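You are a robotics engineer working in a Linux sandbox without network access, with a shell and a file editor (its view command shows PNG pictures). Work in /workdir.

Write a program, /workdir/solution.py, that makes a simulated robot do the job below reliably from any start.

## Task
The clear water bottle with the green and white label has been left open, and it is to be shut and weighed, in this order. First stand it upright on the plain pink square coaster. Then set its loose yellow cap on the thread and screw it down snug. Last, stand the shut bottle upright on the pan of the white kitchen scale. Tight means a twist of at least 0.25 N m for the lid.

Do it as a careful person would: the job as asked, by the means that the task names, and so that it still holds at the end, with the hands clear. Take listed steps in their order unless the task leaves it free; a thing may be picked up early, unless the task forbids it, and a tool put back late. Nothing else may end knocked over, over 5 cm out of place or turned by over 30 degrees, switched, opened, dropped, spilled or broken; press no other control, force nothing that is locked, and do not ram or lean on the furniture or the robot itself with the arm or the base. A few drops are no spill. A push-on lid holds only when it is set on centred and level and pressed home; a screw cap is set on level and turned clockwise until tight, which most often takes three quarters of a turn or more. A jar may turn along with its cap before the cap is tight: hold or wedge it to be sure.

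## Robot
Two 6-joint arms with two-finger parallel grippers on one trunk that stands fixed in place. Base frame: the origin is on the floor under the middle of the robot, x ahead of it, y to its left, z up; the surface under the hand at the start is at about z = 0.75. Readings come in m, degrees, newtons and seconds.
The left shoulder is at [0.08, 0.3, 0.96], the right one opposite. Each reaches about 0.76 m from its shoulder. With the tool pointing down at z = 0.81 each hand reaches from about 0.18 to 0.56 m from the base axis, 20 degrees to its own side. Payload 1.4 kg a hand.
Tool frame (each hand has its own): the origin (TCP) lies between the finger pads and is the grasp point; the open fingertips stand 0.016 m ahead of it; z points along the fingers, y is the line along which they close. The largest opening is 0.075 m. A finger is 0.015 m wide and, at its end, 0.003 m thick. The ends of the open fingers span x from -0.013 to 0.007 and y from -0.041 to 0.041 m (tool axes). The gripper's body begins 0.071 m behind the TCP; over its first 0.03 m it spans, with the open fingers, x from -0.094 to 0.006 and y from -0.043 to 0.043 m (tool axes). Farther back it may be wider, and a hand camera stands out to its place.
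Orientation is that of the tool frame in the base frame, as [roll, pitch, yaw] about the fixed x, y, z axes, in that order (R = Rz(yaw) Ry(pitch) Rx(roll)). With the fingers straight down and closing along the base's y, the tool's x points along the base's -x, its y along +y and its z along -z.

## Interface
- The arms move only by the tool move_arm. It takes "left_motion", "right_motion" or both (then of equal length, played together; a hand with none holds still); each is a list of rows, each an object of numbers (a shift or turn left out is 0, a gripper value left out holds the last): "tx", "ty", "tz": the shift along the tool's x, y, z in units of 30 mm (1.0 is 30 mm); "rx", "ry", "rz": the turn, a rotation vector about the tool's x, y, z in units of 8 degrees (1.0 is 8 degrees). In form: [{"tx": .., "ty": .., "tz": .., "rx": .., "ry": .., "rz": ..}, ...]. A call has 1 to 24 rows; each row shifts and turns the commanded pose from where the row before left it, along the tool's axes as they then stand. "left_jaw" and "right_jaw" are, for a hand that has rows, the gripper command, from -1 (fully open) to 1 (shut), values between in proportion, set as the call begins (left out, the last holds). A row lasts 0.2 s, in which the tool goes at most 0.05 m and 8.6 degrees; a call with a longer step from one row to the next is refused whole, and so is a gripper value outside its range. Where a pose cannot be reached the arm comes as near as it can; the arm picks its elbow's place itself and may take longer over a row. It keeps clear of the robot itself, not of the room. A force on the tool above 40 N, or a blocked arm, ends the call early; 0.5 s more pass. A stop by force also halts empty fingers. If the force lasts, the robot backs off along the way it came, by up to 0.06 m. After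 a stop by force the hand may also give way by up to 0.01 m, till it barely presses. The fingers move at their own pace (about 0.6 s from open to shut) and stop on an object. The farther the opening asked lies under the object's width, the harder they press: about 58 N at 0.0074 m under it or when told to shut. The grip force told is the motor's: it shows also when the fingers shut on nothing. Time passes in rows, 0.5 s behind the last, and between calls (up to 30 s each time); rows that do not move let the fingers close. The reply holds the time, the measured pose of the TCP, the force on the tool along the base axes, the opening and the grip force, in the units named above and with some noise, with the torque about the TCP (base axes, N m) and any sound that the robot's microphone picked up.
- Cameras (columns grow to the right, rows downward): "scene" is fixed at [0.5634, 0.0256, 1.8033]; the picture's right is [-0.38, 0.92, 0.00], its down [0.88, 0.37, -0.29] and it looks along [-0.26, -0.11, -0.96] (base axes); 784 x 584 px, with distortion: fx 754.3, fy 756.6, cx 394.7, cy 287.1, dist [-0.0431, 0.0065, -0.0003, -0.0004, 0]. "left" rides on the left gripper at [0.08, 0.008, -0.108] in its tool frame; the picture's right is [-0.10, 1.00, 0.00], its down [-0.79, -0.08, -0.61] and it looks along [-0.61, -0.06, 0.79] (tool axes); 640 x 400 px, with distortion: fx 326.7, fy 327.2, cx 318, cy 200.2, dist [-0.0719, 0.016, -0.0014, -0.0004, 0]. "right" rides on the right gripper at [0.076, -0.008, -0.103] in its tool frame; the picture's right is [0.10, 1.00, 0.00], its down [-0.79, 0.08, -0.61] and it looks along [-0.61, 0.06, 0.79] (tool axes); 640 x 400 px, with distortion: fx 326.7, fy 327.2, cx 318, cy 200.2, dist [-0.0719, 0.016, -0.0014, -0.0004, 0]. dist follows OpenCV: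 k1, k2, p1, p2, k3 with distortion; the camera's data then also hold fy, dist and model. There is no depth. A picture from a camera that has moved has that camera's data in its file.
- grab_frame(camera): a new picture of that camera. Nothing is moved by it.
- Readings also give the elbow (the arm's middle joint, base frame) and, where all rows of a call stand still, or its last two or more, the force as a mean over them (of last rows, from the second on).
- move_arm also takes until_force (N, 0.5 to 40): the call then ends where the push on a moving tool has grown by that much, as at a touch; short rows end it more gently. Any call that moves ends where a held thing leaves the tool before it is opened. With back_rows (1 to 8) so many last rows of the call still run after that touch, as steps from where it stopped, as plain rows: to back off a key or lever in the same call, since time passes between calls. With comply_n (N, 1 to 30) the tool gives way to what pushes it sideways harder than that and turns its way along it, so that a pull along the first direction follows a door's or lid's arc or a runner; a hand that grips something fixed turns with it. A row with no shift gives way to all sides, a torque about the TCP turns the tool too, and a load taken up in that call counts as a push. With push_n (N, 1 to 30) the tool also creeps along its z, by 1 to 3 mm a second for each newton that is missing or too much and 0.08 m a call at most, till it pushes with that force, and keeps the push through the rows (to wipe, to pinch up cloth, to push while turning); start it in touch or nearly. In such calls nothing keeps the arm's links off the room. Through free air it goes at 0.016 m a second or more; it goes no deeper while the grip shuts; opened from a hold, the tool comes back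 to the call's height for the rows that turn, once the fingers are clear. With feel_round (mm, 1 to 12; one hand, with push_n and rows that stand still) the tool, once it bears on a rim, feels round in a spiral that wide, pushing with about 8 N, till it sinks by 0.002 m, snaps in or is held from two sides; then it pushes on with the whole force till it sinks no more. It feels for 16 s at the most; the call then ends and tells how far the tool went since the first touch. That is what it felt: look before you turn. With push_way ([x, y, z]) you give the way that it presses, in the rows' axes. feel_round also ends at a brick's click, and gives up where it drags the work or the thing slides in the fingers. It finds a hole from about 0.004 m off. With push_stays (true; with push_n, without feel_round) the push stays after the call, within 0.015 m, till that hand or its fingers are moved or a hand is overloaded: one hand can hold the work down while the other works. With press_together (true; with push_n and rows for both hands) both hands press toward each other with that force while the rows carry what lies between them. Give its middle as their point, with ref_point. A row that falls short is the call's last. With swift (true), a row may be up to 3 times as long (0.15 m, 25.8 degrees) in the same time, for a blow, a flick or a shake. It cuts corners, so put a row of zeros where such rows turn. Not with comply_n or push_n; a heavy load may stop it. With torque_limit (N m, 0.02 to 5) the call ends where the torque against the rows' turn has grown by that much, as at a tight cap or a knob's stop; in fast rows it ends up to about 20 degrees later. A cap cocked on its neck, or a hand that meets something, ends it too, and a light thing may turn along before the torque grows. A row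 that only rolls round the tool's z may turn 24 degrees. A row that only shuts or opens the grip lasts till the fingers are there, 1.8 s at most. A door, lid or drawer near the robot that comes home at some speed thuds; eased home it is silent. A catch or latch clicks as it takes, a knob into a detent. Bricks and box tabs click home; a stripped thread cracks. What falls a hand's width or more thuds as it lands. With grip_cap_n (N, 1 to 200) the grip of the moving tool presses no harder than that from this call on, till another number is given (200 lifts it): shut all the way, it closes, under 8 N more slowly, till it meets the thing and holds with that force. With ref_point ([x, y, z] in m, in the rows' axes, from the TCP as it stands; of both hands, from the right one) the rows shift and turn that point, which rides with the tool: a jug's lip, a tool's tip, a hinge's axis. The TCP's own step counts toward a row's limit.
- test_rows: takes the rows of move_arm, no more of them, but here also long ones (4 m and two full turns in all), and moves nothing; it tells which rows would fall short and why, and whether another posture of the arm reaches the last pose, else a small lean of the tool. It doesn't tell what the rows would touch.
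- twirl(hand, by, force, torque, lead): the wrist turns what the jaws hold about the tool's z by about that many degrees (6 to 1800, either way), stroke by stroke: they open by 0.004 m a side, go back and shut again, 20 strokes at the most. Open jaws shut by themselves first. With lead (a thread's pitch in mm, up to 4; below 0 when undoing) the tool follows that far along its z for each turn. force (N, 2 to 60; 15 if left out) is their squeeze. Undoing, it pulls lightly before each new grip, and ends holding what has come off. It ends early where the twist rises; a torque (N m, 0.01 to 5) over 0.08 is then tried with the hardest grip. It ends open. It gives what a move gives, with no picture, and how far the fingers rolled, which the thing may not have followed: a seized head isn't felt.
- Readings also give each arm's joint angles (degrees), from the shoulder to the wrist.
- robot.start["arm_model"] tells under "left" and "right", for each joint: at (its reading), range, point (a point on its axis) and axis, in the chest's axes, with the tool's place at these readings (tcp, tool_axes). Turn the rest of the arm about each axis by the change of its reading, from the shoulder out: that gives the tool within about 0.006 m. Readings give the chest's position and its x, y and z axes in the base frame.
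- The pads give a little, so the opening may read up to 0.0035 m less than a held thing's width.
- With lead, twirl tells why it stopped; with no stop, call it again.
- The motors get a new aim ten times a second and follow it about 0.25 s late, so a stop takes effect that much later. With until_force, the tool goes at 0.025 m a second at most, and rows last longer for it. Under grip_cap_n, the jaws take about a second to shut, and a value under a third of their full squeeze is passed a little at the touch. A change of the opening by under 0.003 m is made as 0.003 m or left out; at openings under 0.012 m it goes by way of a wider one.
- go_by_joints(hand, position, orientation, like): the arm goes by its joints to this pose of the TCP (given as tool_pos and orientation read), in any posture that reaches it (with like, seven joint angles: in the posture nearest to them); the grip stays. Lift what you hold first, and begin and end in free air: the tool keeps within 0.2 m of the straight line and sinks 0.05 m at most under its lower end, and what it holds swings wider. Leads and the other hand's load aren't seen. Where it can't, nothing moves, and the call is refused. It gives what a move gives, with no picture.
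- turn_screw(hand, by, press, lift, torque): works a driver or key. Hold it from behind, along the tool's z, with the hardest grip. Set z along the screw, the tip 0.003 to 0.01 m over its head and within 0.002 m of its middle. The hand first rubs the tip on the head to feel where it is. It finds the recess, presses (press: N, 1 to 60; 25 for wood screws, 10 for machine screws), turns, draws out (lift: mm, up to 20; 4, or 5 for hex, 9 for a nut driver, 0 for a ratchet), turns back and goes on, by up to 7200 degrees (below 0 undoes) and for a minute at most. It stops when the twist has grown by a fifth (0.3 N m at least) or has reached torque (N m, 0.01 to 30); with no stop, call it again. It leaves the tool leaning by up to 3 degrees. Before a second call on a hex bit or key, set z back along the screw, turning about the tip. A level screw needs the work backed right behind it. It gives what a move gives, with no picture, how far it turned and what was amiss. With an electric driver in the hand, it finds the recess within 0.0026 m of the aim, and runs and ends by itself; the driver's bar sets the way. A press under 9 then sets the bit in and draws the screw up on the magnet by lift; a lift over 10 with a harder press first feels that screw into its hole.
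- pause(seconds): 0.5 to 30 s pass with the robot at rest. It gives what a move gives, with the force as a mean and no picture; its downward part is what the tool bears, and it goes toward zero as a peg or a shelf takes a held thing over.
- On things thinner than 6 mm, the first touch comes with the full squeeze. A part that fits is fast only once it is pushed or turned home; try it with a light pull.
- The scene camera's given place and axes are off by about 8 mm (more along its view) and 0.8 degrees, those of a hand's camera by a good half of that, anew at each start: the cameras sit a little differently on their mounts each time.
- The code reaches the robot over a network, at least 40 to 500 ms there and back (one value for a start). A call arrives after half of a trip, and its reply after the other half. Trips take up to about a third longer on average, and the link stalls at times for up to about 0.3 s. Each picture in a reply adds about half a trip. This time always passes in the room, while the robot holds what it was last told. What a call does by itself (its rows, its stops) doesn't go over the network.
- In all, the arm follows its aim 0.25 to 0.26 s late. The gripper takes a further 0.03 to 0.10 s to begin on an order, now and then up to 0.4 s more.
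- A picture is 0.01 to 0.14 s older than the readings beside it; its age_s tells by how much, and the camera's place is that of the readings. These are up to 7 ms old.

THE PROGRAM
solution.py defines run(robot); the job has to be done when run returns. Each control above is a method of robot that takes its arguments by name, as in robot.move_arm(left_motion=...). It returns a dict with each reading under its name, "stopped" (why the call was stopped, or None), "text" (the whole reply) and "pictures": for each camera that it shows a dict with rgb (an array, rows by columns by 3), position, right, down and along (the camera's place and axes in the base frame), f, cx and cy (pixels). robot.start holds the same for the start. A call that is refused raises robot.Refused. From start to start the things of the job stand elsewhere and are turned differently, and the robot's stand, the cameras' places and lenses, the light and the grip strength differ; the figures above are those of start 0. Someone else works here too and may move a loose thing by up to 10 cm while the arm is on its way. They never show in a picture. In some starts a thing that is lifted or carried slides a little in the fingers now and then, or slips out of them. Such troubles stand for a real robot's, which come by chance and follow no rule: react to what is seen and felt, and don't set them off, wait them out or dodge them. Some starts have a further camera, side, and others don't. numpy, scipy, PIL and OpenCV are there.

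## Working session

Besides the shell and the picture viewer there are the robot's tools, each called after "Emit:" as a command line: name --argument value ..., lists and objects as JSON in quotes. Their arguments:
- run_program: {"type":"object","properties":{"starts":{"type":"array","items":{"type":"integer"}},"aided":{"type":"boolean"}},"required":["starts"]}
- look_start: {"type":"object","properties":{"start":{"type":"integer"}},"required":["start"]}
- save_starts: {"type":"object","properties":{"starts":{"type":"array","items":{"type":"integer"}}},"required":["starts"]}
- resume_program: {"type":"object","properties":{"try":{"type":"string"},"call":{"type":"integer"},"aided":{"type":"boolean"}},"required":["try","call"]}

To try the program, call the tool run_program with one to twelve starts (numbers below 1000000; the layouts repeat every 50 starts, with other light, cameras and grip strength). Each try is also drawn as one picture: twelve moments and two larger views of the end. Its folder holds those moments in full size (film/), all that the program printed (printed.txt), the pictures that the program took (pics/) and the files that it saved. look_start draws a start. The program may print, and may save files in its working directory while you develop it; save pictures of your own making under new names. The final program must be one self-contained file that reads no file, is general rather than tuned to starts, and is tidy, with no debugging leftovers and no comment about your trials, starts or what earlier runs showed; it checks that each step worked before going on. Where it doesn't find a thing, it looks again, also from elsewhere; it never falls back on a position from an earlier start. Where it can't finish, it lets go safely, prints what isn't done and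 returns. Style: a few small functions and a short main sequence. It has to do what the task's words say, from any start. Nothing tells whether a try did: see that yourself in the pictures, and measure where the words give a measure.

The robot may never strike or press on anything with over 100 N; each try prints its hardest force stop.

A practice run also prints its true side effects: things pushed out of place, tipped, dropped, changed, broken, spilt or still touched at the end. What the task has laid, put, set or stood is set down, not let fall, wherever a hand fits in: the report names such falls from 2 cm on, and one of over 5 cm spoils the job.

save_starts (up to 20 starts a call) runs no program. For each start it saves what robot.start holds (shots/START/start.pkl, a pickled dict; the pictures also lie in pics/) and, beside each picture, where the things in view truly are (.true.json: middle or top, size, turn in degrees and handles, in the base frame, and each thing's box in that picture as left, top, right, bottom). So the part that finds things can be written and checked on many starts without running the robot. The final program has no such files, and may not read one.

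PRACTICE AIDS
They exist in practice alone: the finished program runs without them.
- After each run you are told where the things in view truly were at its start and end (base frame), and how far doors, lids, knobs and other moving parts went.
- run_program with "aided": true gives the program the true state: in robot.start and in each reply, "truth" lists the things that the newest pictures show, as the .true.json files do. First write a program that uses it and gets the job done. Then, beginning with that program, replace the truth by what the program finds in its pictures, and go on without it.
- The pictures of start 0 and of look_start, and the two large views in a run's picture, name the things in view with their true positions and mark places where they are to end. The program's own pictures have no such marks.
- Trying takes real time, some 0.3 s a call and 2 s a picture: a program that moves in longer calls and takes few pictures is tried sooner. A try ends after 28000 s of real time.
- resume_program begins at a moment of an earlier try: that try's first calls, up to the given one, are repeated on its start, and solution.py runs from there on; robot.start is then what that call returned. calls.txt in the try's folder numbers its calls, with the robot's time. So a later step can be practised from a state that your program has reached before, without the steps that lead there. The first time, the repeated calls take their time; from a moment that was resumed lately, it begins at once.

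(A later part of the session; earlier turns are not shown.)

```bash
cd /workdir/dev; wc -l src/*.py; cat mk.sh build.sh; cat src/head.py; cat src/motion.py
```

```text
   54 src/debug.py
   19 src/draw.py
   25 src/exp1.py
   15 src/exp2.py
   29 src/exp3.py
   42 src/gather.py
   56 src/head.py
  184 src/motion.py
  374 src/task.py
  190 src/vision.py
  988 total
bash /workdir/dev/build.sh head.py vision.py motion.py task.py draw.py debug.py
cd /workdir/dev/src; cat "$@" > /workdir/solution.py; python3 -m py_compile /workdir/solution.py
"""Stand the bottle on the coaster, screw its cap on, and stand it on the scale.

The arms are soft and their readings are some degrees off, so every fine move is steered by
the hand cameras, which match the outlines of the things and measure them against each other.
"""
from collections import namedtuple
from itertools import chain

import cv2
import numpy as np
from scipy.spatial.transform import Rotation

TABLE, SAFE_HEIGHT, OPEN = 0.75, 1.05, 0.075
LABEL_LOW, LABEL_HIGH, BODY_RADIUS = 0.0615, 0.1108, 0.032
RING_HEIGHT, RING_RADIUS, RING_HALF = 0.199, 0.0161, 0.0018
CAP_RADIUS, CAP_HALF, CAP_ROUND = 0.0154, 0.0064, 0.0008
UP = np.array([0.0, 0.0, 1.0])
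RANDOM = np.random.default_rng(0)
norm = np.linalg.norm


class Trouble(Exception):
    """A step did not come off."""


def unit(heading):
    return np.array([np.cos(np.radians(heading)), np.sin(np.radians(heading)), 0.0])


def turn(vector):
    return cv2.Rodrigues(np.asarray(vector, float))[0]


def rotvec(matrix):
    return Rotation.from_matrix(matrix).as_rotvec()


def tool_axes(heading, tilt):
    """Fingers closing level, leaning by tilt from straight down toward heading."""
    return Rotation.from_euler("ZY", [heading, -tilt], degrees=True).as_matrix() @ np.diag([-1.0, 1.0, -1.0])


def upward(pose):
    """The axis of a matched thing, whose pose is x, y, z, yaw, lean along x, lean along y."""
    return np.r_[pose[4:], 1] / norm(np.r_[pose[4:], 1])


def first(choices, what):
    for choice in choices:
        return choice
    raise Trouble(f"no posture reaches {what}")


def fanned(step, widest):
    """0, step, -step, 2 step, ..."""
    return np.array(sorted(range(widest, -widest - 1, -step), key=abs))


def camera_axes(picture):
    return np.array([picture["right"], picture["down"], picture["along"]])


class Arm:
    """One arm with its gripper and camera. Its joint angles are the motors' plus offsets learnt from pictures."""

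    JOINTS = [0, 1, 3, 4, 5, 6]
    STIFFNESS = np.array([80, 80, 80, 12.5, 11, 11])
    FRICTION = np.radians([0.25, 0.6, 0.55, 0.5, 0.4, 0.25])
    DOUBT = np.radians([0.3, 0.8, 0.6, 1.5, 1.5, 2.5])
    SPARE = np.radians([5, 5, 15, 5, 6, 5])
    RUN_UP = np.radians([1.2, -2, -1.5, 1.5, 2, 2])

    def __init__(self, robot, side, readings):
        self.robot, self.side, self.readings = robot, side, readings
        self.inward = 1 if side == "right" else -1
        model, chest = robot.start["arm_model"][side], np.array(robot.start["chest position"])
        self.q = self.zero = np.radians(model["at"])[self.JOINTS]
        self.limits = np.radians(model["range"])[self.JOINTS].T
        self.points = np.array(model["point"])[self.JOINTS] + chest
        self.axes = np.array([axis / norm(axis) for axis in np.array(model["axis"])[self.JOINTS]])
        self.tool = np.array(model["tcp"]) + chest, Rotation.from_matrix(np.array(model["tool_axes"]).T).as_matrix()
        self.offsets, self.lead, self.load = np.zeros(6), np.zeros(6), 0.0
        self.sent = p, R = self.reading()
        picture = robot.start["pictures"][side]
        self.mount = (picture["position"] - p) @ R, camera_axes(picture) @ R
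        self.lens = self.mount[0]

    def forward(self, q):
        """Position, axes and Jacobian of the tool."""
        R, shift, points, axes = np.eye(3), np.zeros(3), [], []
        for axis, point, angle in zip(self.axes, self.points, q - self.zero):
            points.append(R @ point + shift)
            axes.append(R @ axis)
            step = turn(axis * angle)
            R, shift = R @ step, shift + R @ (point - step @ point)
        p = R @ self.tool[0] + shift
        return p, R @ self.tool[1], np.hstack([np.cross(axes, p - points), axes]).T

    def solve(self, p, R, margin=0.0):
        """Joint angles for a pose, or None where it is out of reach."""
        q, weight = self.q, np.array([1, 1, 1, 0.2, 0.2, 0.2])
        for _ in range(30):
            at, axes, J = self.forward(q)
            error, J = weight * np.r_[p - at, rotvec(R @ axes.T)], weight[:, None] * J
            if norm(error) < 5e-5:
                room = np.minimum(q - self.offsets - self.limits[0], self.limits[1] - q + self.offsets)
                return q if all(room > margin * self.SPARE) else None
            step = np.linalg.solve(J.T @ J + 1e-4 * np.eye(6), J.T @ error)
            q = q + step * min(1, 0.4 / np.abs(step).max())
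            q[2] = max(q[2], 0.05)
        return None

    def reaches(self, p, R, margin=1.0):
        return self.solve(p, R, margin) is not None

    def read(self, name):
        return np.array(self.readings[f"{self.side}_{name}"])

    def reading(self):
        return self.read("tool_pos"), Rotation.from_euler("xyz", self.read("orientation"), degrees=True).as_matrix()

    def corrected(self, p, R):
        (p1, R1, _), (p0, R0, _) = self.forward(self.q), self.forward(self.q - self.offsets)
        return p + p1 - p0, R1 @ R0.T @ R

    def pose(self):
        return self.corrected(*self.reading())

    def aim(self):
        return self.forward(self.q)[:2]

    def heading(self):
        return np.degrees(np.arctan2(*self.aim()[1][:2, 1] * [-1, 1]))

    def heading_to(self, point):
        return np.degrees(np.arctan2(*(point - self.points[0])[1::-1]))

    def line(self, p, R, speed):
        """Joint angles along an eased straight line, or along a joint move where the line leaves the reach."""
        p0, R0 = self.aim()
        spin = rotvec(R @ R0.T)
        count = int(max(norm(p - p0), 0.3 * norm(spin)) / speed / 0.2) + 2
        shares = 0.5 - 0.5 * np.cos(np.pi * np.arange(1, count + 1) / count)
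        path = [self.solve(p0 + share * (p - p0), turn(share * spin) @ R0) for share in shares]
        if path[-1] is None:
            raise Trouble(f"the {self.side} hand does not reach {p.round(2)}")
        if any(q is None for q in path):
            return [self.q + share * (path[-1] - self.q) for share in shares]
        return path

    def rows_to(self, q):
        """Rows that bring the joints to q, leading them by their friction and by their sag under the load."""
        self.lead = np.clip(self.lead + 4 * (q - self.q), -self.FRICTION, self.FRICTION)
        self.q = q
        p, R, _ = self.forward(q - self.offsets + self.lead + self.load * self.forward(q)[2][2] / self.STIFFNESS)
        shift, spin = (p - self.sent[0]) @ self.sent[1], rotvec(self.sent[1].T @ R)
        self.sent = p, R
        parts = int(max(norm(shift) / 0.048, np.degrees(norm(spin)) / 8.4)) + 1
        steps = [np.r_[turn(-spin * i / parts) @ shift / 0.03, np.degrees(spin) / 8] / parts for i in range(parts)]
        return [dict(zip(("tx", "ty", "tz", "rx", "ry", "rz"), step.tolist())) for step in steps]

    def send(self, rows, **options):
        self.readings.update(self.robot.move_arm(**{f"{self.side}_motion": rows}, **options))
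        if self.readings["stopped"] or "short by" in self.readings["text"]:
            self.q = np.radians(self.read("joint angles"))[self.JOINTS] + self.offsets
            self.sent, self.lead = self.reading(), np.zeros(6)
            raise Trouble(f"the {self.side} arm was stopped: {self.readings['stopped'] or 'it fell short'}")

    def play(self, path):
        rows = [row for q in path for row in self.rows_to(q)]
        for first_row in range(0, len(rows), 24):
            self.send(rows[first_row:first_row + 24])

    def move(self, p, R=None, speed=0.12):
        self.play(self.line(p, self.aim()[1] if R is None else R, speed))

    def nudge(self, shift):
        """A fine shift, by way of a rise and a new descent, so that friction holds each joint back alike every time."""
        p, R = self.aim()
        q = self.line(p + shift, R, 1.0)[-1]
        self.play([q + share * self.RUN_UP for share in (0.5, 1, 1, 0.9, 0.65, 0.35, 0.1, 0)])

    def swing(self, pivot, angle):
        """Turn the hand about the upright through the pivot."""
        p, R = self.aim()
        spins = [turn(np.radians(part) * UP) for part in np.linspace(0, angle, int(abs(angle) / 6) + 2)[1:]]
        path = [self.solve(pivot + spin @ (p - pivot), spin @ R) for spin in spins]
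        self.play([q for q in path if q is not None] or [self.q])

    def overhead(self, p, heading):
        """A pose clear of all that stands on the table, over p or drawn back from it."""
        poses = ((np.r_[p[:2], SAFE_HEIGHT] - back * unit(self.heading_to(p)), tool_axes(heading, tilt))
                 for back in np.arange(0, 0.3, 0.015) for tilt in (35, 48, 25))
        return first((pose for pose in poses if self.reaches(*pose)), "the air over the table")

    def travel(self, p, heading, tilt, speed=0.25):
        if self.aim()[0][2] < SAFE_HEIGHT - 0.04:
            self.move(*self.overhead(self.aim()[0], self.heading()), speed)
        if p[2] < SAFE_HEIGHT - 0.04:
            self.move(*self.overhead(p, heading), speed)
        self.move(p, tool_axes(heading, tilt), speed)

    def park(self):
        """Go out of the way, and give the pose anew so that the robot's command is the one kept here."""
        self.travel(np.array([0.26, -0.5 * self.inward, 1.04]), -10 * self.inward, 27)
        self.sent = p, R = self.forward(self.q - self.offsets)[:2]
        angles = Rotation.from_matrix(R).as_euler("xyz", degrees=True)
        self.readings.update(self.robot.go_by_joints(hand=self.side, position=p.tolist(), orientation=angles.tolist()))

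    def grip(self, gap, force=25):
        """Set the opening, and tell the one reached."""
        self.send([{"tx": 0.0}] * (2 if gap else 7), grip_cap_n=force, **{f"{self.side}_jaw": 1 - 2 * gap / OPEN})
        return self.read("finger_gap")

    def picture(self):
        return self.robot.grab_frame(camera=self.side)["pictures"][self.side]

    def look(self):
        picture = self.picture()
        R = camera_axes(picture).T @ self.mount[1]
        p, R = self.corrected(picture["position"] - R @ self.mount[0], R)
        return View(picture, p + R @ self.lens, self.mount[1] @ R.T)

    def sight(self, thing, guess, reach):
        """Where a thing is. Its height is known and it stands level, so what it shows otherwise is the joints' error."""
        view = self.look()
        pose = view.find(thing, guess, [reach, reach, 0.04], 0.14)
        p, _, J = self.forward(self.q)
        shifts = J[:3] + np.cross(J[3:].T, pose[:3] - p).T
        along = (pose[:3] - view.position) * [1, 1, 0] / norm((pose[:3] - view.position)[:2])
        effects = np.array([shifts[2] / 0.003, along @ J[3:] / 0.01]) * self.DOUBT
        errors = np.array([(guess[2] - pose[2]) / 0.003, along @ np.cross(upward(pose), UP) / 0.01])
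        change = self.DOUBT * (effects.T @ np.linalg.solve(effects @ effects.T + np.eye(2), errors))
        self.offsets, self.q = self.offsets + change, self.q + change
        return np.r_[(pose[:3] + shifts @ change)[:2], guess[2]]

    def find_lens(self):
        """The camera's true place on the hand follows from where it shows the open fingertips."""
        score, pose = View(self.picture(), *self.mount).match(FINGERS, np.zeros(3), 0.018, 0.0)
        self.lens = self.mount[0] - pose[:3]
```

```bash
cd /workdir/dev; cat src/task.py
```

```text
BOTTLE_WEIGHT, CARRY_HEIGHT, CARRY_SAG = 4.9, 0.022, 0.005
LABEL_TO_GRIP, LABEL_TO_HOLD, LABEL_TO_RING = 0.043 * UP, 0.024 * UP, (RING_HEIGHT - LABEL_LOW) * UP
CAP_HOVER, CAP_SEATED, CAP_LOOSE, TIGHT = 0.027, 0.015, 0.05, 0.45
LEVEL, SURE = np.array([1, 1, 0]), 0.5


class Job:
    """The two arms, and what is known so far. The bottle's place is the middle of its label's foot."""

    def __init__(self, robot):
        readings = dict(robot.start)
        self.robot, self.left, self.right = robot, Arm(robot, "left", readings), Arm(robot, "right", readings)
        self.places, self.bottle, self.misled = {}, None, False
        self.cap_grip, self.capped, self.steps_done = None, False, 0


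# Looking for things

def fixed_view(job, camera="scene"):
    picture = job.robot.grab_frame(camera=camera)["pictures"][camera]
    return View(picture, np.array(picture["position"]), camera_axes(picture))


def views(job, fixed):
    """Views from one place after another, each with the doubt about its height."""
    for camera in sorted(set(job.robot.start["pictures"]) - {"left", "right"}) if fixed else ():
        yield fixed_view(job, camera), 0.0
    for arm in (job.right, job.left):
        for heading in arm.inward * np.array([30, 52, 8]):
            arm.travel(np.r_[arm.points[0][:2], 1.06] + 0.26 * unit(heading), heading, 33)
            view = arm.look()
            arm.park()
            yield view, 0.04


def survey(job, thing, middle=(0.5, 0), reach=(0.3, 0.48)):
    """Roughly where a thing is, looking from elsewhere as long as it is in doubt."""
    best, place = thing.least_score, None
    for view, doubt in views(job, thing is not BOTTLE):
        score, pose = view.match(thing, np.r_[middle, thing.height], np.r_[reach, doubt], 3 * doubt)
        if score > best:
            best, place = score, np.r_[pose[:2], thing.height]
        if best > (0.3 if thing is BOTTLE else SURE):
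            break
    if place is None:
        raise Trouble(f"the {thing.name} is nowhere to be seen")
    return place


def follow(job, view, target):
    """Whether the target shows where it was, or clearly near by, which is then noted as its place."""
    for reach, least in ((0.008, target.least_score), (0.13, SURE)):
        score, pose = view.match(target, job.places[target], reach * LEVEL, 0.0)
        if score > least:
            if reach > 0.1:
                job.places[target] = pose[:3]
            return True
    return False


def find_target(job, target):
    if target not in job.places:
        job.places[target] = survey(job, target)
    elif not follow(job, fixed_view(job), target):
        job.places[target] = survey(job, target, job.places[target][:2], (0.13, 0.13))
    return job.places[target]


def bottle_from_above(job, view, guess, reach):
    """The bottle's place as its cap shows it or, while it is open, its ring; None if that does not show."""
    thing, rise = (CAP, 0.009) if job.capped else (MOUTH, 0.002)
    score, pose = view.match(thing, guess + LABEL_TO_RING + rise * UP, reach * LEVEL, 0.0)
    return np.r_[pose[:2], guess[2]] if score > thing.least_score else None


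def find_bottle(job, target):
    """Where the bottle stands, on the target or else on the table: as the scene camera shows it, unless that has misled."""
    on_target, bottle = job.places[target] + LABEL_LOW * UP, None
    if not job.misled:
        view = fixed_view(job)
        for guess, reach in ((on_target, 0.04), (job.bottle, 0.12), (np.array([0.57, -0.03, BOTTLE.height]), 0.29)):
            if bottle is None and guess is not None:
                bottle = bottle_from_above(job, view, guess, reach)
    if bottle is None:
        bottle = survey(job, BOTTLE)
    job.misled = False
    job.bottle = np.r_[bottle[:2], BOTTLE.height]
    return np.r_[bottle[:2], on_target[2]] if norm((bottle - on_target) * LEVEL) < 0.07 else job.bottle


def stand_off(arm, point, height, backs, headings, tilts):
    """The first posture in reach that faces a point from some way back."""
    spots = ((np.r_[point[:2], height] - back * unit(heading), heading, tilt) for back in backs for heading in headings for tilt in tilts)
    return first((spot for spot in spots if arm.reaches(spot[0], tool_axes(*spot[1:]))), "a place to look from")


# The bottle

def side_poses(arm, point, tilts=(76, 82, 87)):
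    """Headings and tilts with which the hand can come at the bottle, take it and lift it, the best first."""
    point = np.r_[point[:2], BOTTLE.height] + LABEL_TO_GRIP
    for margin, beyond in ((1.0, 0.01), (0.3, -0.008)):
        for tilt in tilts if beyond > 0 else tilts[::-1]:
            for heading in arm.heading_to(point) + arm.inward * fanned(5, 70):
                shifts = 0.05 * UP + beyond * unit(heading), -0.06 * unit(heading)
                if all(arm.reaches(point + shift, tool_axes(heading, tilt), margin) for shift in shifts):
                    yield heading, tilt


def side_pose(*where):
    return first(side_poses(*where), "the bottle from the side")


def face_bottle(arm, bottle):
    """Look at the bottle from above, then from low down with all of it in view, and tell where it is."""
    headings = side_pose(arm, bottle)[0] + arm.inward * fanned(10, 40)
    for height, nearest, tilts in ((1.04, 0.17, (22, 29, 36)), (bottle[2] + 0.125, 0.12, (50,))):
        arm.travel(*stand_off(arm, bottle, height, nearest + np.arange(0, 0.2, 0.02), headings, tilts))
        guess, bottle = bottle, arm.sight(BOTTLE, bottle, 0.12)
    if norm(bottle - guess) > 0.045:
        raise Trouble("the bottle has been moved")
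    return bottle


def grasp_bottle(arm, bottle, rise):
    heading, tilt = side_pose(arm, bottle)
    R = tool_axes(heading, tilt)
    arm.move(bottle + rise - 0.06 * unit(heading), R)
    bottle = arm.sight(BOTTLE, bottle, 0.03)
    for back in (0.03, 0.0):
        spots = (bottle + rise - (back + short) * unit(heading) for short in np.arange(0, 0.011, 0.002))
        arm.move(first((p for p in spots if arm.reaches(p + 0.04 * UP + 0.002 * unit(heading), R, 0)), "the bottle"), R, 0.06)
        bottle = arm.look().find(LABEL, bottle, [0.012, 0.012, 0.005], 0.02)[:3]
    if not 0.055 < arm.grip(0.0) < 0.068:
        raise Trouble("the fingers missed the bottle")
    return tilt


def label_in_hand(arm):
    return arm.look().find(LABEL, arm.pose()[0] - LABEL_TO_GRIP - 0.01 * UP, [0.015, 0.015, 0.025], 0.1)[:3]


def carry(job, arm, target, tilt):
    """Take the held bottle to just over the target, in stages that make up for slides in the fingers and for a moved target."""
    height, shift = target.height + CARRY_HEIGHT + LABEL_LOW, np.zeros(3)
    label = label_in_hand(arm)
    arm.load = BOTTLE_WEIGHT
    arm.move(arm.aim()[0] + (height + CARRY_SAG - label[2]) * UP, speed=0.04)
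    for _ in range(10):
        label, view = label_in_hand(arm) - CARRY_SAG * UP, fixed_view(job)
        seen = bottle_from_above(job, view, label + shift, 0.05)
        shift = shift if seen is None else seen - label
        job.bottle = np.r_[(label + shift)[:2], BOTTLE.height]
        follow(job, view, target)
        way = (job.places[target] - label - shift) * LEVEL
        print("WAY", way[:2] * 1e3, "shift", shift[:2] * 1e3, "true", true_miss(target))
        if norm(way) < 0.005:
            break
        p = arm.pose()[0] + way * min(1, 0.11 / norm(way)) + (height - label[2]) * UP
        arm.move(p, tool_axes(side_pose(arm, p, (tilt,))[0] if norm(way) > 0.02 else arm.heading(), tilt), 0.06)
    return label_in_hand(arm)[2] - LABEL_LOW - target.height


def set_down(arm, drop):
    """Lower the bottle, then stop bearing its weight till the hand sinks no more."""
    arm.move(arm.aim()[0] - drop * UP, speed=0.025)
    arm.load = 0.0
    for _ in range(5):
        p = arm.pose()[0]
        arm.move(p)
        if p[2] - arm.pose()[0][2] < 0.004:
            return


def back_off(arm):
    away = -unit(arm.heading())
    arm.grip(OPEN)
    arm.move(arm.pose()[0] + 0.06 * away, speed=0.05)
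    arm.move(arm.aim()[0] + 0.06 * UP + 0.04 * away, tool_axes(arm.heading(), 55))


def stand_on(job, target, tolerance):
    """Move the bottle till it is seen standing in the middle of the target, and tell where it stands."""
    for attempt in range(4):
        place, bottle = find_target(job, target), find_bottle(job, target)
        print("MISS", (place - bottle)[:2] * 1e3, true_miss(target))
        if norm((place - bottle) * LEVEL) < tolerance * (1 + attempt / 4):
            return bottle
        arm = first((arm for arm in (job.right, job.left) if all(any(side_poses(arm, point)) for point in (bottle, place))), "the bottle")
        job.misled = True
        bottle = face_bottle(arm, bottle)
        job.misled = False
        tilt = grasp_bottle(arm, bottle, LABEL_TO_GRIP)
        set_down(arm, carry(job, arm, target, tilt))
        back_off(arm)
        arm.park()
    raise Trouble(f"the bottle is not in the middle of the {target.name}")


# The cap

def hand_at_cap(cap, heading, tilt, depth=0.004):
    """The pose in which the lowest corners of the fingertips lie this deep under the cap's middle."""
    R = tool_axes(heading, tilt)
    return cap - 0.002 * unit(heading) - depth * UP - R @ [0.007, 0, 0.016], R


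def plan_stroke(arm, neck, limit):
    """The first heading, the tilt and the angle of the longest clockwise stroke in reach that begins under the limit."""
    plans, shifts = [], (0.01 * UP, 0.04 * UP + 0.008 * unit(arm.heading_to(neck)))
    for tilt in (30, 35, 40, 45, 50, 55):
        headings = [heading for heading in arm.heading_to(neck) + np.arange(-45, 46, 5) if heading < limit
                    and all(arm.reaches(*hand_at_cap(neck + shift, heading, tilt), 0.7) for shift in shifts)]
        if headings:
            plans.append((min(round(np.ptp(headings)), 40), -tilt, max(headings), min(np.ptp(headings), 60)))
    _, tilt, heading, angle = first(sorted(plans, reverse=True), "the neck")
    return heading, -tilt, angle


def pick_cap(arm, cap, bottle, tilt):
    def clearance(heading):
        return min(norm((cap + along * unit(heading) - bottle)[:2]) for along in np.linspace(-0.25, 0.04, 15))

    headings = [h for h in arm.heading_to(cap) + fanned(10, 60) if arm.reaches(*hand_at_cap(cap, h, tilt))]
    heading = first(sorted(headings, key=lambda h: -min(clearance(h), 0.1)), "the cap")
    arm.travel(cap + 0.11 * UP - 0.04 * unit(heading), heading, 25)
    seen = arm.look().find(CAP, cap, [0.12, 0.12, 0.025], 0.05)[:3]
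    if norm((seen - cap)[:2]) > 0.045:
        raise Trouble("the cap has been moved")
    arm.grip(0.058)
    for rise in (0.025, 0.008):
        arm.move(*hand_at_cap(seen + rise * UP, heading, tilt), 0.06)
        seen = arm.look().find(CAP_NEAR, seen, 0.02, 0.05)[:3]
    arm.move(arm.aim()[0] + hand_at_cap(seen, heading, tilt)[0] - arm.pose()[0], speed=0.02)
    if not 0.026 < arm.grip(0.0) < 0.035:
        raise Trouble("the fingers missed the cap")
    place = arm.aim()[0], heading, tilt
    arm.move(place[0] + 0.03 * UP, speed=0.04)
    return place


def cap_to_ring(arm, watcher, bottle, neck):
    """From the held cap to the ring on the neck. Each of the two cameras tells the part across its line of sight."""
    view, side = arm.look(), watcher.look()
    p, R = arm.pose()
    cap = view.find(CAP_NEAR, p + R @ [0.002, 0, 0.013], 0.01, 0.05)[:3]
    ring = view.find(RING, neck, [0.0035, 0.0035, 0.0025], 0.03)[:3]
    body = side.find(BOTTLE, bottle, 0.015, 0.04)
    skirt = side.find(CAP_SKIRT, body[:3] + (LABEL_TO_RING[2] + 0.003) * upward(body) + cap - ring, 0.007, 0.0)[:3]
    over = body[:3] + (skirt - body[:3])[2] * upward(body)
    ways = np.cross(UP, [cap - view.position, skirt - side.position])
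    level = np.linalg.solve(ways[:, :2], [ways[0] @ (ring - cap), ways[1] @ (over - skirt)])
    offset = np.r_[level, (body[:3] + LABEL_TO_RING - skirt)[2]]
    M = turn([0, 0, -np.radians(arm.heading())])
    print("OFFSET left", M @ (ring - cap) * 1e3, "both", M @ offset * 1e3, "true", true_offset(arm))
    return offset


def seat_cap(arm, watcher, bottle, neck, heading, tilt):
    """Centre the cap over the neck and lower it, again and again till it is seen to sit on the thread."""
    arm.travel(hand_at_cap(neck + (CAP_HOVER + 0.008) * UP, heading, tilt)[0], heading, tilt, 0.12)
    neck = arm.look().find(RING, neck, [0.015, 0.015, 0.008], 0.03)[:3]
    for _ in range(15):
        error = cap_to_ring(arm, watcher, bottle, neck) + CAP_HOVER * UP
        if norm(error[:2]) < 0.0011 and abs(error[2]) < 0.0025:
            drop = (CAP_HOVER - error[2] - CAP_SEATED + 0.002) * UP
            arm.move(arm.aim()[0] - drop, speed=0.012)
            offset = cap_to_ring(arm, watcher, bottle, neck)
            if norm(offset[:2]) < 0.0025 and -offset[2] < CAP_SEATED + 0.003:
                return
            error = drop
        arm.nudge(error)
    raise Trouble("the cap does not go onto the neck")


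def take_hold(arm, cap, heading, tilt, force):
    """Centre the open fingers on the cap that sits on the bottle, shut them, and tell where the cap is."""
    for _ in range(6):
        seen = arm.look().find(CAP_TOP, cap, [0.015, 0.015, 0.007], 0.02)[:3]
        cap = seen if norm(seen - cap) > 0.005 else (seen + cap) / 2
        error = hand_at_cap(cap, heading, tilt, 0.003)[0] - arm.pose()[0]
        print("REGRIP", error * 1e3)
        if norm(error[:2]) < 0.0025 and abs(error[2]) < 0.0016:
            break
        arm.nudge(error)
    if not 0.026 < arm.grip(0.0, force) < 0.035:
        raise Trouble("the fingers missed the cap on the bottle")
    return cap


def screw_down(arm, cap, heading, tilt, angle):
    """Turn the cap clockwise, stroke by stroke, till the twist on the hand shows that it is tight."""
    steps = int(angle / 10)
    for turned in np.arange(0, 900, angle):
        cap = take_hold(arm, cap, heading, tilt, 25 if turned < 450 else 35)
        pivot = cap + arm.aim()[0] - arm.pose()[0]
        for _ in range(steps):
            arm.swing(pivot, -angle / steps)
            if arm.read("torque")[2] > TIGHT:
                return
        arm.grip(CAP_LOOSE)
        arm.swing(pivot, angle)
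    raise Trouble("the cap does not come tight")


def shut_bottle(job, bottle):
    holder, turner = job.right, job.left
    limit = side_pose(holder, bottle)[0] - 50
    heading, tilt, _ = plan_stroke(turner, bottle + LABEL_TO_RING, limit)
    turner.travel(*stand_off(turner, bottle, 1.06 - 0.003 * tilt, (0.1, 0.08, 0.13), heading + fanned(10, 40), (tilt,)))
    neck = turner.sight(BOTTLE, bottle, 0.05) + LABEL_TO_RING
    heading, tilt, angle = plan_stroke(turner, neck, limit)
    print("PLAN", limit + 50, heading, tilt, angle)
    job.capped = turner.look().match(CAP_TOP, neck + 0.012 * UP, [0.008, 0.008, 0.005], 0.03)[0] > 0.28
    turner.park()
    cap = None if job.capped else survey(job, CAP)
    bottle = face_bottle(holder, bottle)
    if job.capped:
        turner.grip(CAP_LOOSE)
        turner.travel(hand_at_cap(neck + CAP_HOVER * UP, heading, tilt)[0], heading, tilt)
    else:
        job.cap_grip = pick_cap(turner, cap, bottle, tilt)
        seat_cap(turner, holder, bottle, neck, heading, tilt)
        job.cap_grip, job.capped = None, True
        turner.grip(CAP_LOOSE)
    grasp_bottle(holder, bottle, LABEL_TO_HOLD)
    screw_down(turner, neck + CAP_SEATED * UP, heading, tilt, angle)
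    turner.grip(OPEN)
    turner.park()
    back_off(holder)
    holder.park()


def let_go(job):
    """Put down what the hands still hold, and draw them back."""
    for arm in (job.left, job.right):
        gap = arm.read("finger_gap")
        if job.cap_grip and arm is job.left and gap > 0.026:
            arm.travel(job.cap_grip[0] + 0.02 * UP, *job.cap_grip[1:], 0.12)
            arm.move(job.cap_grip[0], speed=0.02)
        if arm.load and gap > 0.055:
            set_down(arm, 0.02)
        job.cap_grip, arm.load = None, 0.0
        if arm.aim()[1][2, 2] > -0.45:
            back_off(arm)
        arm.grip(OPEN)
        arm.park()


def work(job):
    if job.steps_done < 2:
        job.steps_done = 0
        bottle = stand_on(job, COASTER, 0.012)
        job.steps_done = 1
        shut_bottle(job, bottle)
        job.steps_done = 2
    stand_on(job, SCALE, 0.025)


def run(robot):
    job = Job(robot)
    for arm in (job.left, job.right):
        arm.find_lens()
        arm.park()
    for _ in range(RETRIES):
        try:
            return work(job)
        except Trouble as trouble:
            print(f"Trouble: {trouble}")
            let_go(job)
    steps = "stand the bottle on the coaster", "screw the cap on", "stand the bottle on the scale"
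    print("Not done:", ", ".join(steps[job.steps_done:]))
```

```bash
cd /workdir/dev; cat src/vision.py
```

```text
# Outlines: each shape lists groups of (colour channel, probes inside an edge, probes outside it).

def arc(radius, z, start, end, count):
    angles = np.radians(np.linspace(start, end, count))
    return np.c_[radius * np.cos(angles), radius * np.sin(angles), z + 0 * angles]


def across(points, sine):
    """Outward directions at points of a level circle, square to a view that looks down by that sine."""
    normals = points[:, :1] * [sine, 0, -np.sqrt(1 - sine ** 2)] + points * [0, abs(sine), 0]
    return normals / norm(normals, axis=1)[:, None]


def cap_shape(width, sine):
    low = -np.sign(sine) * CAP_HALF
    near, far = arc(CAP_RADIUS, low, -80, 80, 12), arc(CAP_RADIUS - CAP_ROUND, -low, 100, 260, 12)
    flip = [1, 1, 1] if sine > 0 else [-1, 1, -1]
    edges = [(points, across(points, sine) * flip) for points in (near, far)]
    edges += [(np.linspace([0, s * CAP_RADIUS, -0.8 * CAP_HALF], [0, s * CAP_RADIUS, 0.6 * CAP_HALF], 6), np.array([0, s, 0])) for s in (-1, 1)]
    return [("yellow", points - width * out, points + width * out) for points, out in edges]


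def cap_top_shape(width, sine):
    """The cap without its lower edge, which merges with the ring once it is on the bottle."""
    return cap_shape(width, sine)[1:]


def cap_skirt_shape(width, sine):
    """The lower edge and the left side of the cap, which the finger before it does not hide."""
    edge, inset = arc(CAP_RADIUS, -CAP_HALF, -80, 50, 10), min(width, 0.002)
    side = lambda radius: np.linspace([0, -radius, -0.8 * CAP_HALF], [0, -radius, 0.3 * CAP_HALF], 6)
    return [("yellow", side(RING_RADIUS - inset), side(RING_RADIUS + width)), ("yellow", edge + inset * UP, edge - width * UP)]


def ring_shape(width, sine):
    """The yellow ring under the neck: the lower edge of its near side, and its two ends."""
    band = arc(RING_RADIUS, 0, -75, 75, 11)
    ends = np.vstack([arc(RING_RADIUS, 0, -105, -75, 3), arc(RING_RADIUS, 0, 75, 105, 3)])
    wide, inset = np.sign(ends) * [0, 1, 0], min(width, 0.0015)
    return [("yellow", band - (RING_HALF - inset) * UP, band - (RING_HALF + width) * UP), ("yellow", ends - inset * wide, ends + width * wide)]


def mouth_shape(width, sine):
    """The ring as it shows from above, around the open neck."""
    band = arc(0.015, 0, 0, 345, 24)
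    return [("yellow", band, band + (width + 0.0015) * across(band, sine)), ("yellow", band, 0.3 * band)]


def flanks(width, low, high):
    """Probes inside and outside both sides of the bottle's body."""
    side = lambda radius: np.linspace([0.003, radius, low], [0.003, radius, high], 5)
    return [np.vstack([side(radius), side(-radius)]) for radius in (BODY_RADIUS - width, BODY_RADIUS + width)]


def label_shape(width, sine):
    """The green band at the foot of the label and the line at its top, which show even in the hand's shadow."""
    edge, line = arc(BODY_RADIUS, 0, -70, 70, 12), arc(BODY_RADIUS, LABEL_HIGH - LABEL_LOW, -70, 70, 12)
    beside = (max(width, 0.002) + 0.001) * UP
    return [("ink", edge + min(width, 0.003) * UP, edge - width * UP), ("green", *flanks(width, 0.0015, 0.004)),
            ("ink", np.vstack([line, line]), np.vstack([line - beside, line + beside]))]


def bottle_shape(width, sine):
    """The label with its white sides and the ring under the neck, about the label's foot."""
    rise = (RING_HEIGHT - LABEL_LOW) * UP
    ring = [(channel, inner + rise, outer + rise) for channel, inner, outer in ring_shape(width, sine)]
    return label_shape(width, sine) + [("pale", *flanks(width, 0.025, 0.044))] + ring


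def box_edges(half_x, half_y, corner, width):
    along = np.linspace(-1, 1, 7)[:, None]
    edges = [(s * half_x * np.eye(3)[0] + along * [0, half_y - corner, 0], s * np.eye(3)[0]) for s in (-1, 1)]
    edges += [(s * half_y * np.eye(3)[1] + along * [half_x - corner, 0, 0], s * np.eye(3)[1]) for s in (-1, 1)]
    return [("pale", points - width * out, points + width * out) for points, out in edges]


def coaster_shape(width, sine):
    return box_edges(0.045, 0.045, 0.008, width)


def scale_shape(width, sine):
    """The outline of the white top and the dark button at the display's end, about the middle of the pan."""
    button, pan = np.array([-0.086, -0.055, 0]), np.array([0.018, 0, 0])
    groups = box_edges(0.11, 0.085, 0.025, width) + [("dark", button + arc(0.006, 0, 0, 315, 8), button + arc(0.016, 0, 0, 315, 8))]
    return [(channel, inner - pan, outer - pan) for channel, inner, outer in groups]


def finger_shape(width, sine):
    """Inner and outer edge of each open fingertip, in the tool's axes."""
    groups = []
    for s in (-1, 1):
        inner = np.linspace([0.002, s * 0.0378, 0.016], [-0.009, s * 0.0378, 0.016], 8)
        outer = np.linspace([0.007, s * 0.0412, 0.01], [0.007, s * 0.0441, -0.007], 8)
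        out = np.array([0, s * width, 0])
        groups += [("dark", inner + out, inner - out), ("dark", outer - out, outer + out)]
    return groups


Thing = namedtuple("Thing", "name shape is_round height probe least_score")
BOTTLE = Thing("bottle", bottle_shape, True, TABLE + LABEL_LOW, 0.006, 0.2)
LABEL = Thing("label", label_shape, True, TABLE + LABEL_LOW, 0.004, 0.3)
RING = Thing("neck", ring_shape, True, TABLE + RING_HEIGHT, 0.003, 0.25)
MOUTH = Thing("mouth", mouth_shape, True, None, 0.003, 0.28)
CAP = Thing("cap", cap_shape, True, TABLE + CAP_HALF, 0.006, 0.35)
CAP_NEAR = Thing("cap at the fingers", cap_shape, True, None, 0.006, 0.15)
CAP_TOP = Thing("cap on the bottle", cap_top_shape, True, None, 0.004, 0.22)
CAP_SKIRT = Thing("cap in the hand", cap_skirt_shape, True, None, 0.003, 0.2)
COASTER = Thing("coaster", coaster_shape, False, TABLE + 0.002, 0.01, 0.25)
SCALE = Thing("scale", scale_shape, False, TABLE + 0.018, 0.016, 0.25)
FINGERS = Thing("fingertips", finger_shape, False, 0.0, 0.004, 0.35)


class View:
    """A picture as colour contrasts, in which outlines are matched."""

    def __init__(self, picture, position, axes):
        K = np.array([[picture["f"], 0, picture["cx"]], [0, picture.get("fy", picture["f"]), picture["cy"]], [0, 0, 1]])
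        r, g, b = cv2.split(cv2.undistort(np.float32(picture["rgb"]), K, np.array(picture.get("dist", [0] * 5), float)))
        total = r + g + b + 60
        self.channels = {"yellow": (g - b - np.maximum(0.7 * (r - g), 2.5 * (g - r))) / total / 0.11,
                         "green": (g - r) / total / 0.1,
                         "pale": np.minimum(np.minimum(r, g), b) / (np.maximum(np.maximum(r, g), b) + 100) / 0.15,
                         "dark": -np.log(total) / 0.6}
        self.channels["ink"] = self.channels["green"] + 0.5 * self.channels["dark"]
        self.position, self.project, self.focal = position, K @ axes, picture["f"]

    def blurred(self, channel, blur):
        if (channel, blur) not in self.channels:
            self.channels[channel, blur] = cv2.GaussianBlur(self.channels[channel], (0, 0), blur)
        return self.channels[channel, blur]

    def score(self, thing, poses, width):
        """How well the outline fits at each pose; round things are turned to face the camera."""
        rays = poses[:, :3] - self.position
        yaw = np.arctan2(-rays[:, 1], -rays[:, 0]) if thing.is_round else poses[:, 3]
        up = np.c_[poses[:, 4:], np.ones(len(poses))]
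        up /= norm(up, axis=1)[:, None]
        side = np.cross(up, np.c_[np.cos(yaw), np.sin(yaw), 0 * yaw])
        side /= norm(side, axis=1)[:, None]
        frames = np.float32(self.project @ np.stack([np.cross(side, up), side, up, rays], axis=2))
        middle = rays.mean(axis=0)
        blur = round(max(0.8, 0.45 * width * self.focal / norm(middle)) * 3) / 3
        marks = []
        for channel, inner, outer in thing.shape(width, -middle[2] / norm(middle)):
            points = np.float32(np.c_[np.vstack([inner, outer]), np.ones(2 * len(inner))])
            u, v, depth = (frames.reshape(-1, 4) @ points.T).reshape(len(poses), 3, -1).transpose(1, 0, 2)
            depth = np.maximum(depth, 1e-3)
            values = cv2.remap(self.blurred(channel, blur), u / depth, v / depth, cv2.INTER_LINEAR, borderValue=np.nan)
            contrast = np.nan_to_num(np.subtract(*np.hsplit(values, 2)))
            marks.append((contrast / (0.6 + np.abs(contrast))).mean(axis=1))
        return 0.6 * np.mean(marks, axis=0) + 0.4 * np.min(marks, axis=0)

    def refine(self, thing, pose, spread, bounds):
        """Cross-entropy search around a pose, with ever finer probes."""
        finest = 2 * norm(pose[:3] - self.position) / self.focal
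        poses = pose + spread * RANDOM.normal(size=(400, 6))
        for width in np.r_[np.geomspace(max(0.8 * thing.probe, finest), finest, 10), [finest] * 10]:
            poses = np.clip(poses, *bounds)
            best = poses[np.argsort(-self.score(thing, poses, width))[:50]]
            pose = best.mean(axis=0)
            poses = pose + RANDOM.normal(size=(400, 50)) @ (best - pose) / 5.5
        return self.score(thing, pose[None], finest)[0], pose

    def match(self, thing, centre, reach, lean):
        """Score and pose of the best fit within reach of the centre and leaning by no more than lean."""
        reach = np.r_[reach * np.ones(3), np.pi * (thing in (COASTER, SCALE)), lean, lean]
        centre = np.r_[centre, 0, 0, 0]
        poses = centre + RANDOM.uniform(-1, 1, (60000, 6)) * reach * [1, 1, 1, 1, 0.3, 0.3]
        scores = np.concatenate([self.score(thing, part, thing.probe) for part in np.split(poses, 6)])
        spread = np.minimum(reach / 3, [thing.probe] * 3 + [0.15, 1, 1])
        reach[3] *= 2
        found = []
        for _ in range(4):
            pose = poses[scores.argmax()]
            scores[norm(poses[:, :3] - pose[:3], axis=1) < reach[0] / 8] = -1
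            found.append(self.refine(thing, pose, spread, (centre - reach, centre + reach)))
        return max(found, key=lambda fit: fit[0])

    def find(self, thing, centre, reach, lean=0.15):
        score, pose = self.match(thing, centre, reach, lean)
        if score < thing.least_score:
            raise Trouble(f"the {thing.name} is not where it was expected")
        return pose

    def on_level(self, pose, height):
        """Where the line of sight to a thing meets the height at which it is known to be."""
        ray = pose[:3] - self.position
        return self.position + ray * (height - self.position[2]) / ray[2]
```

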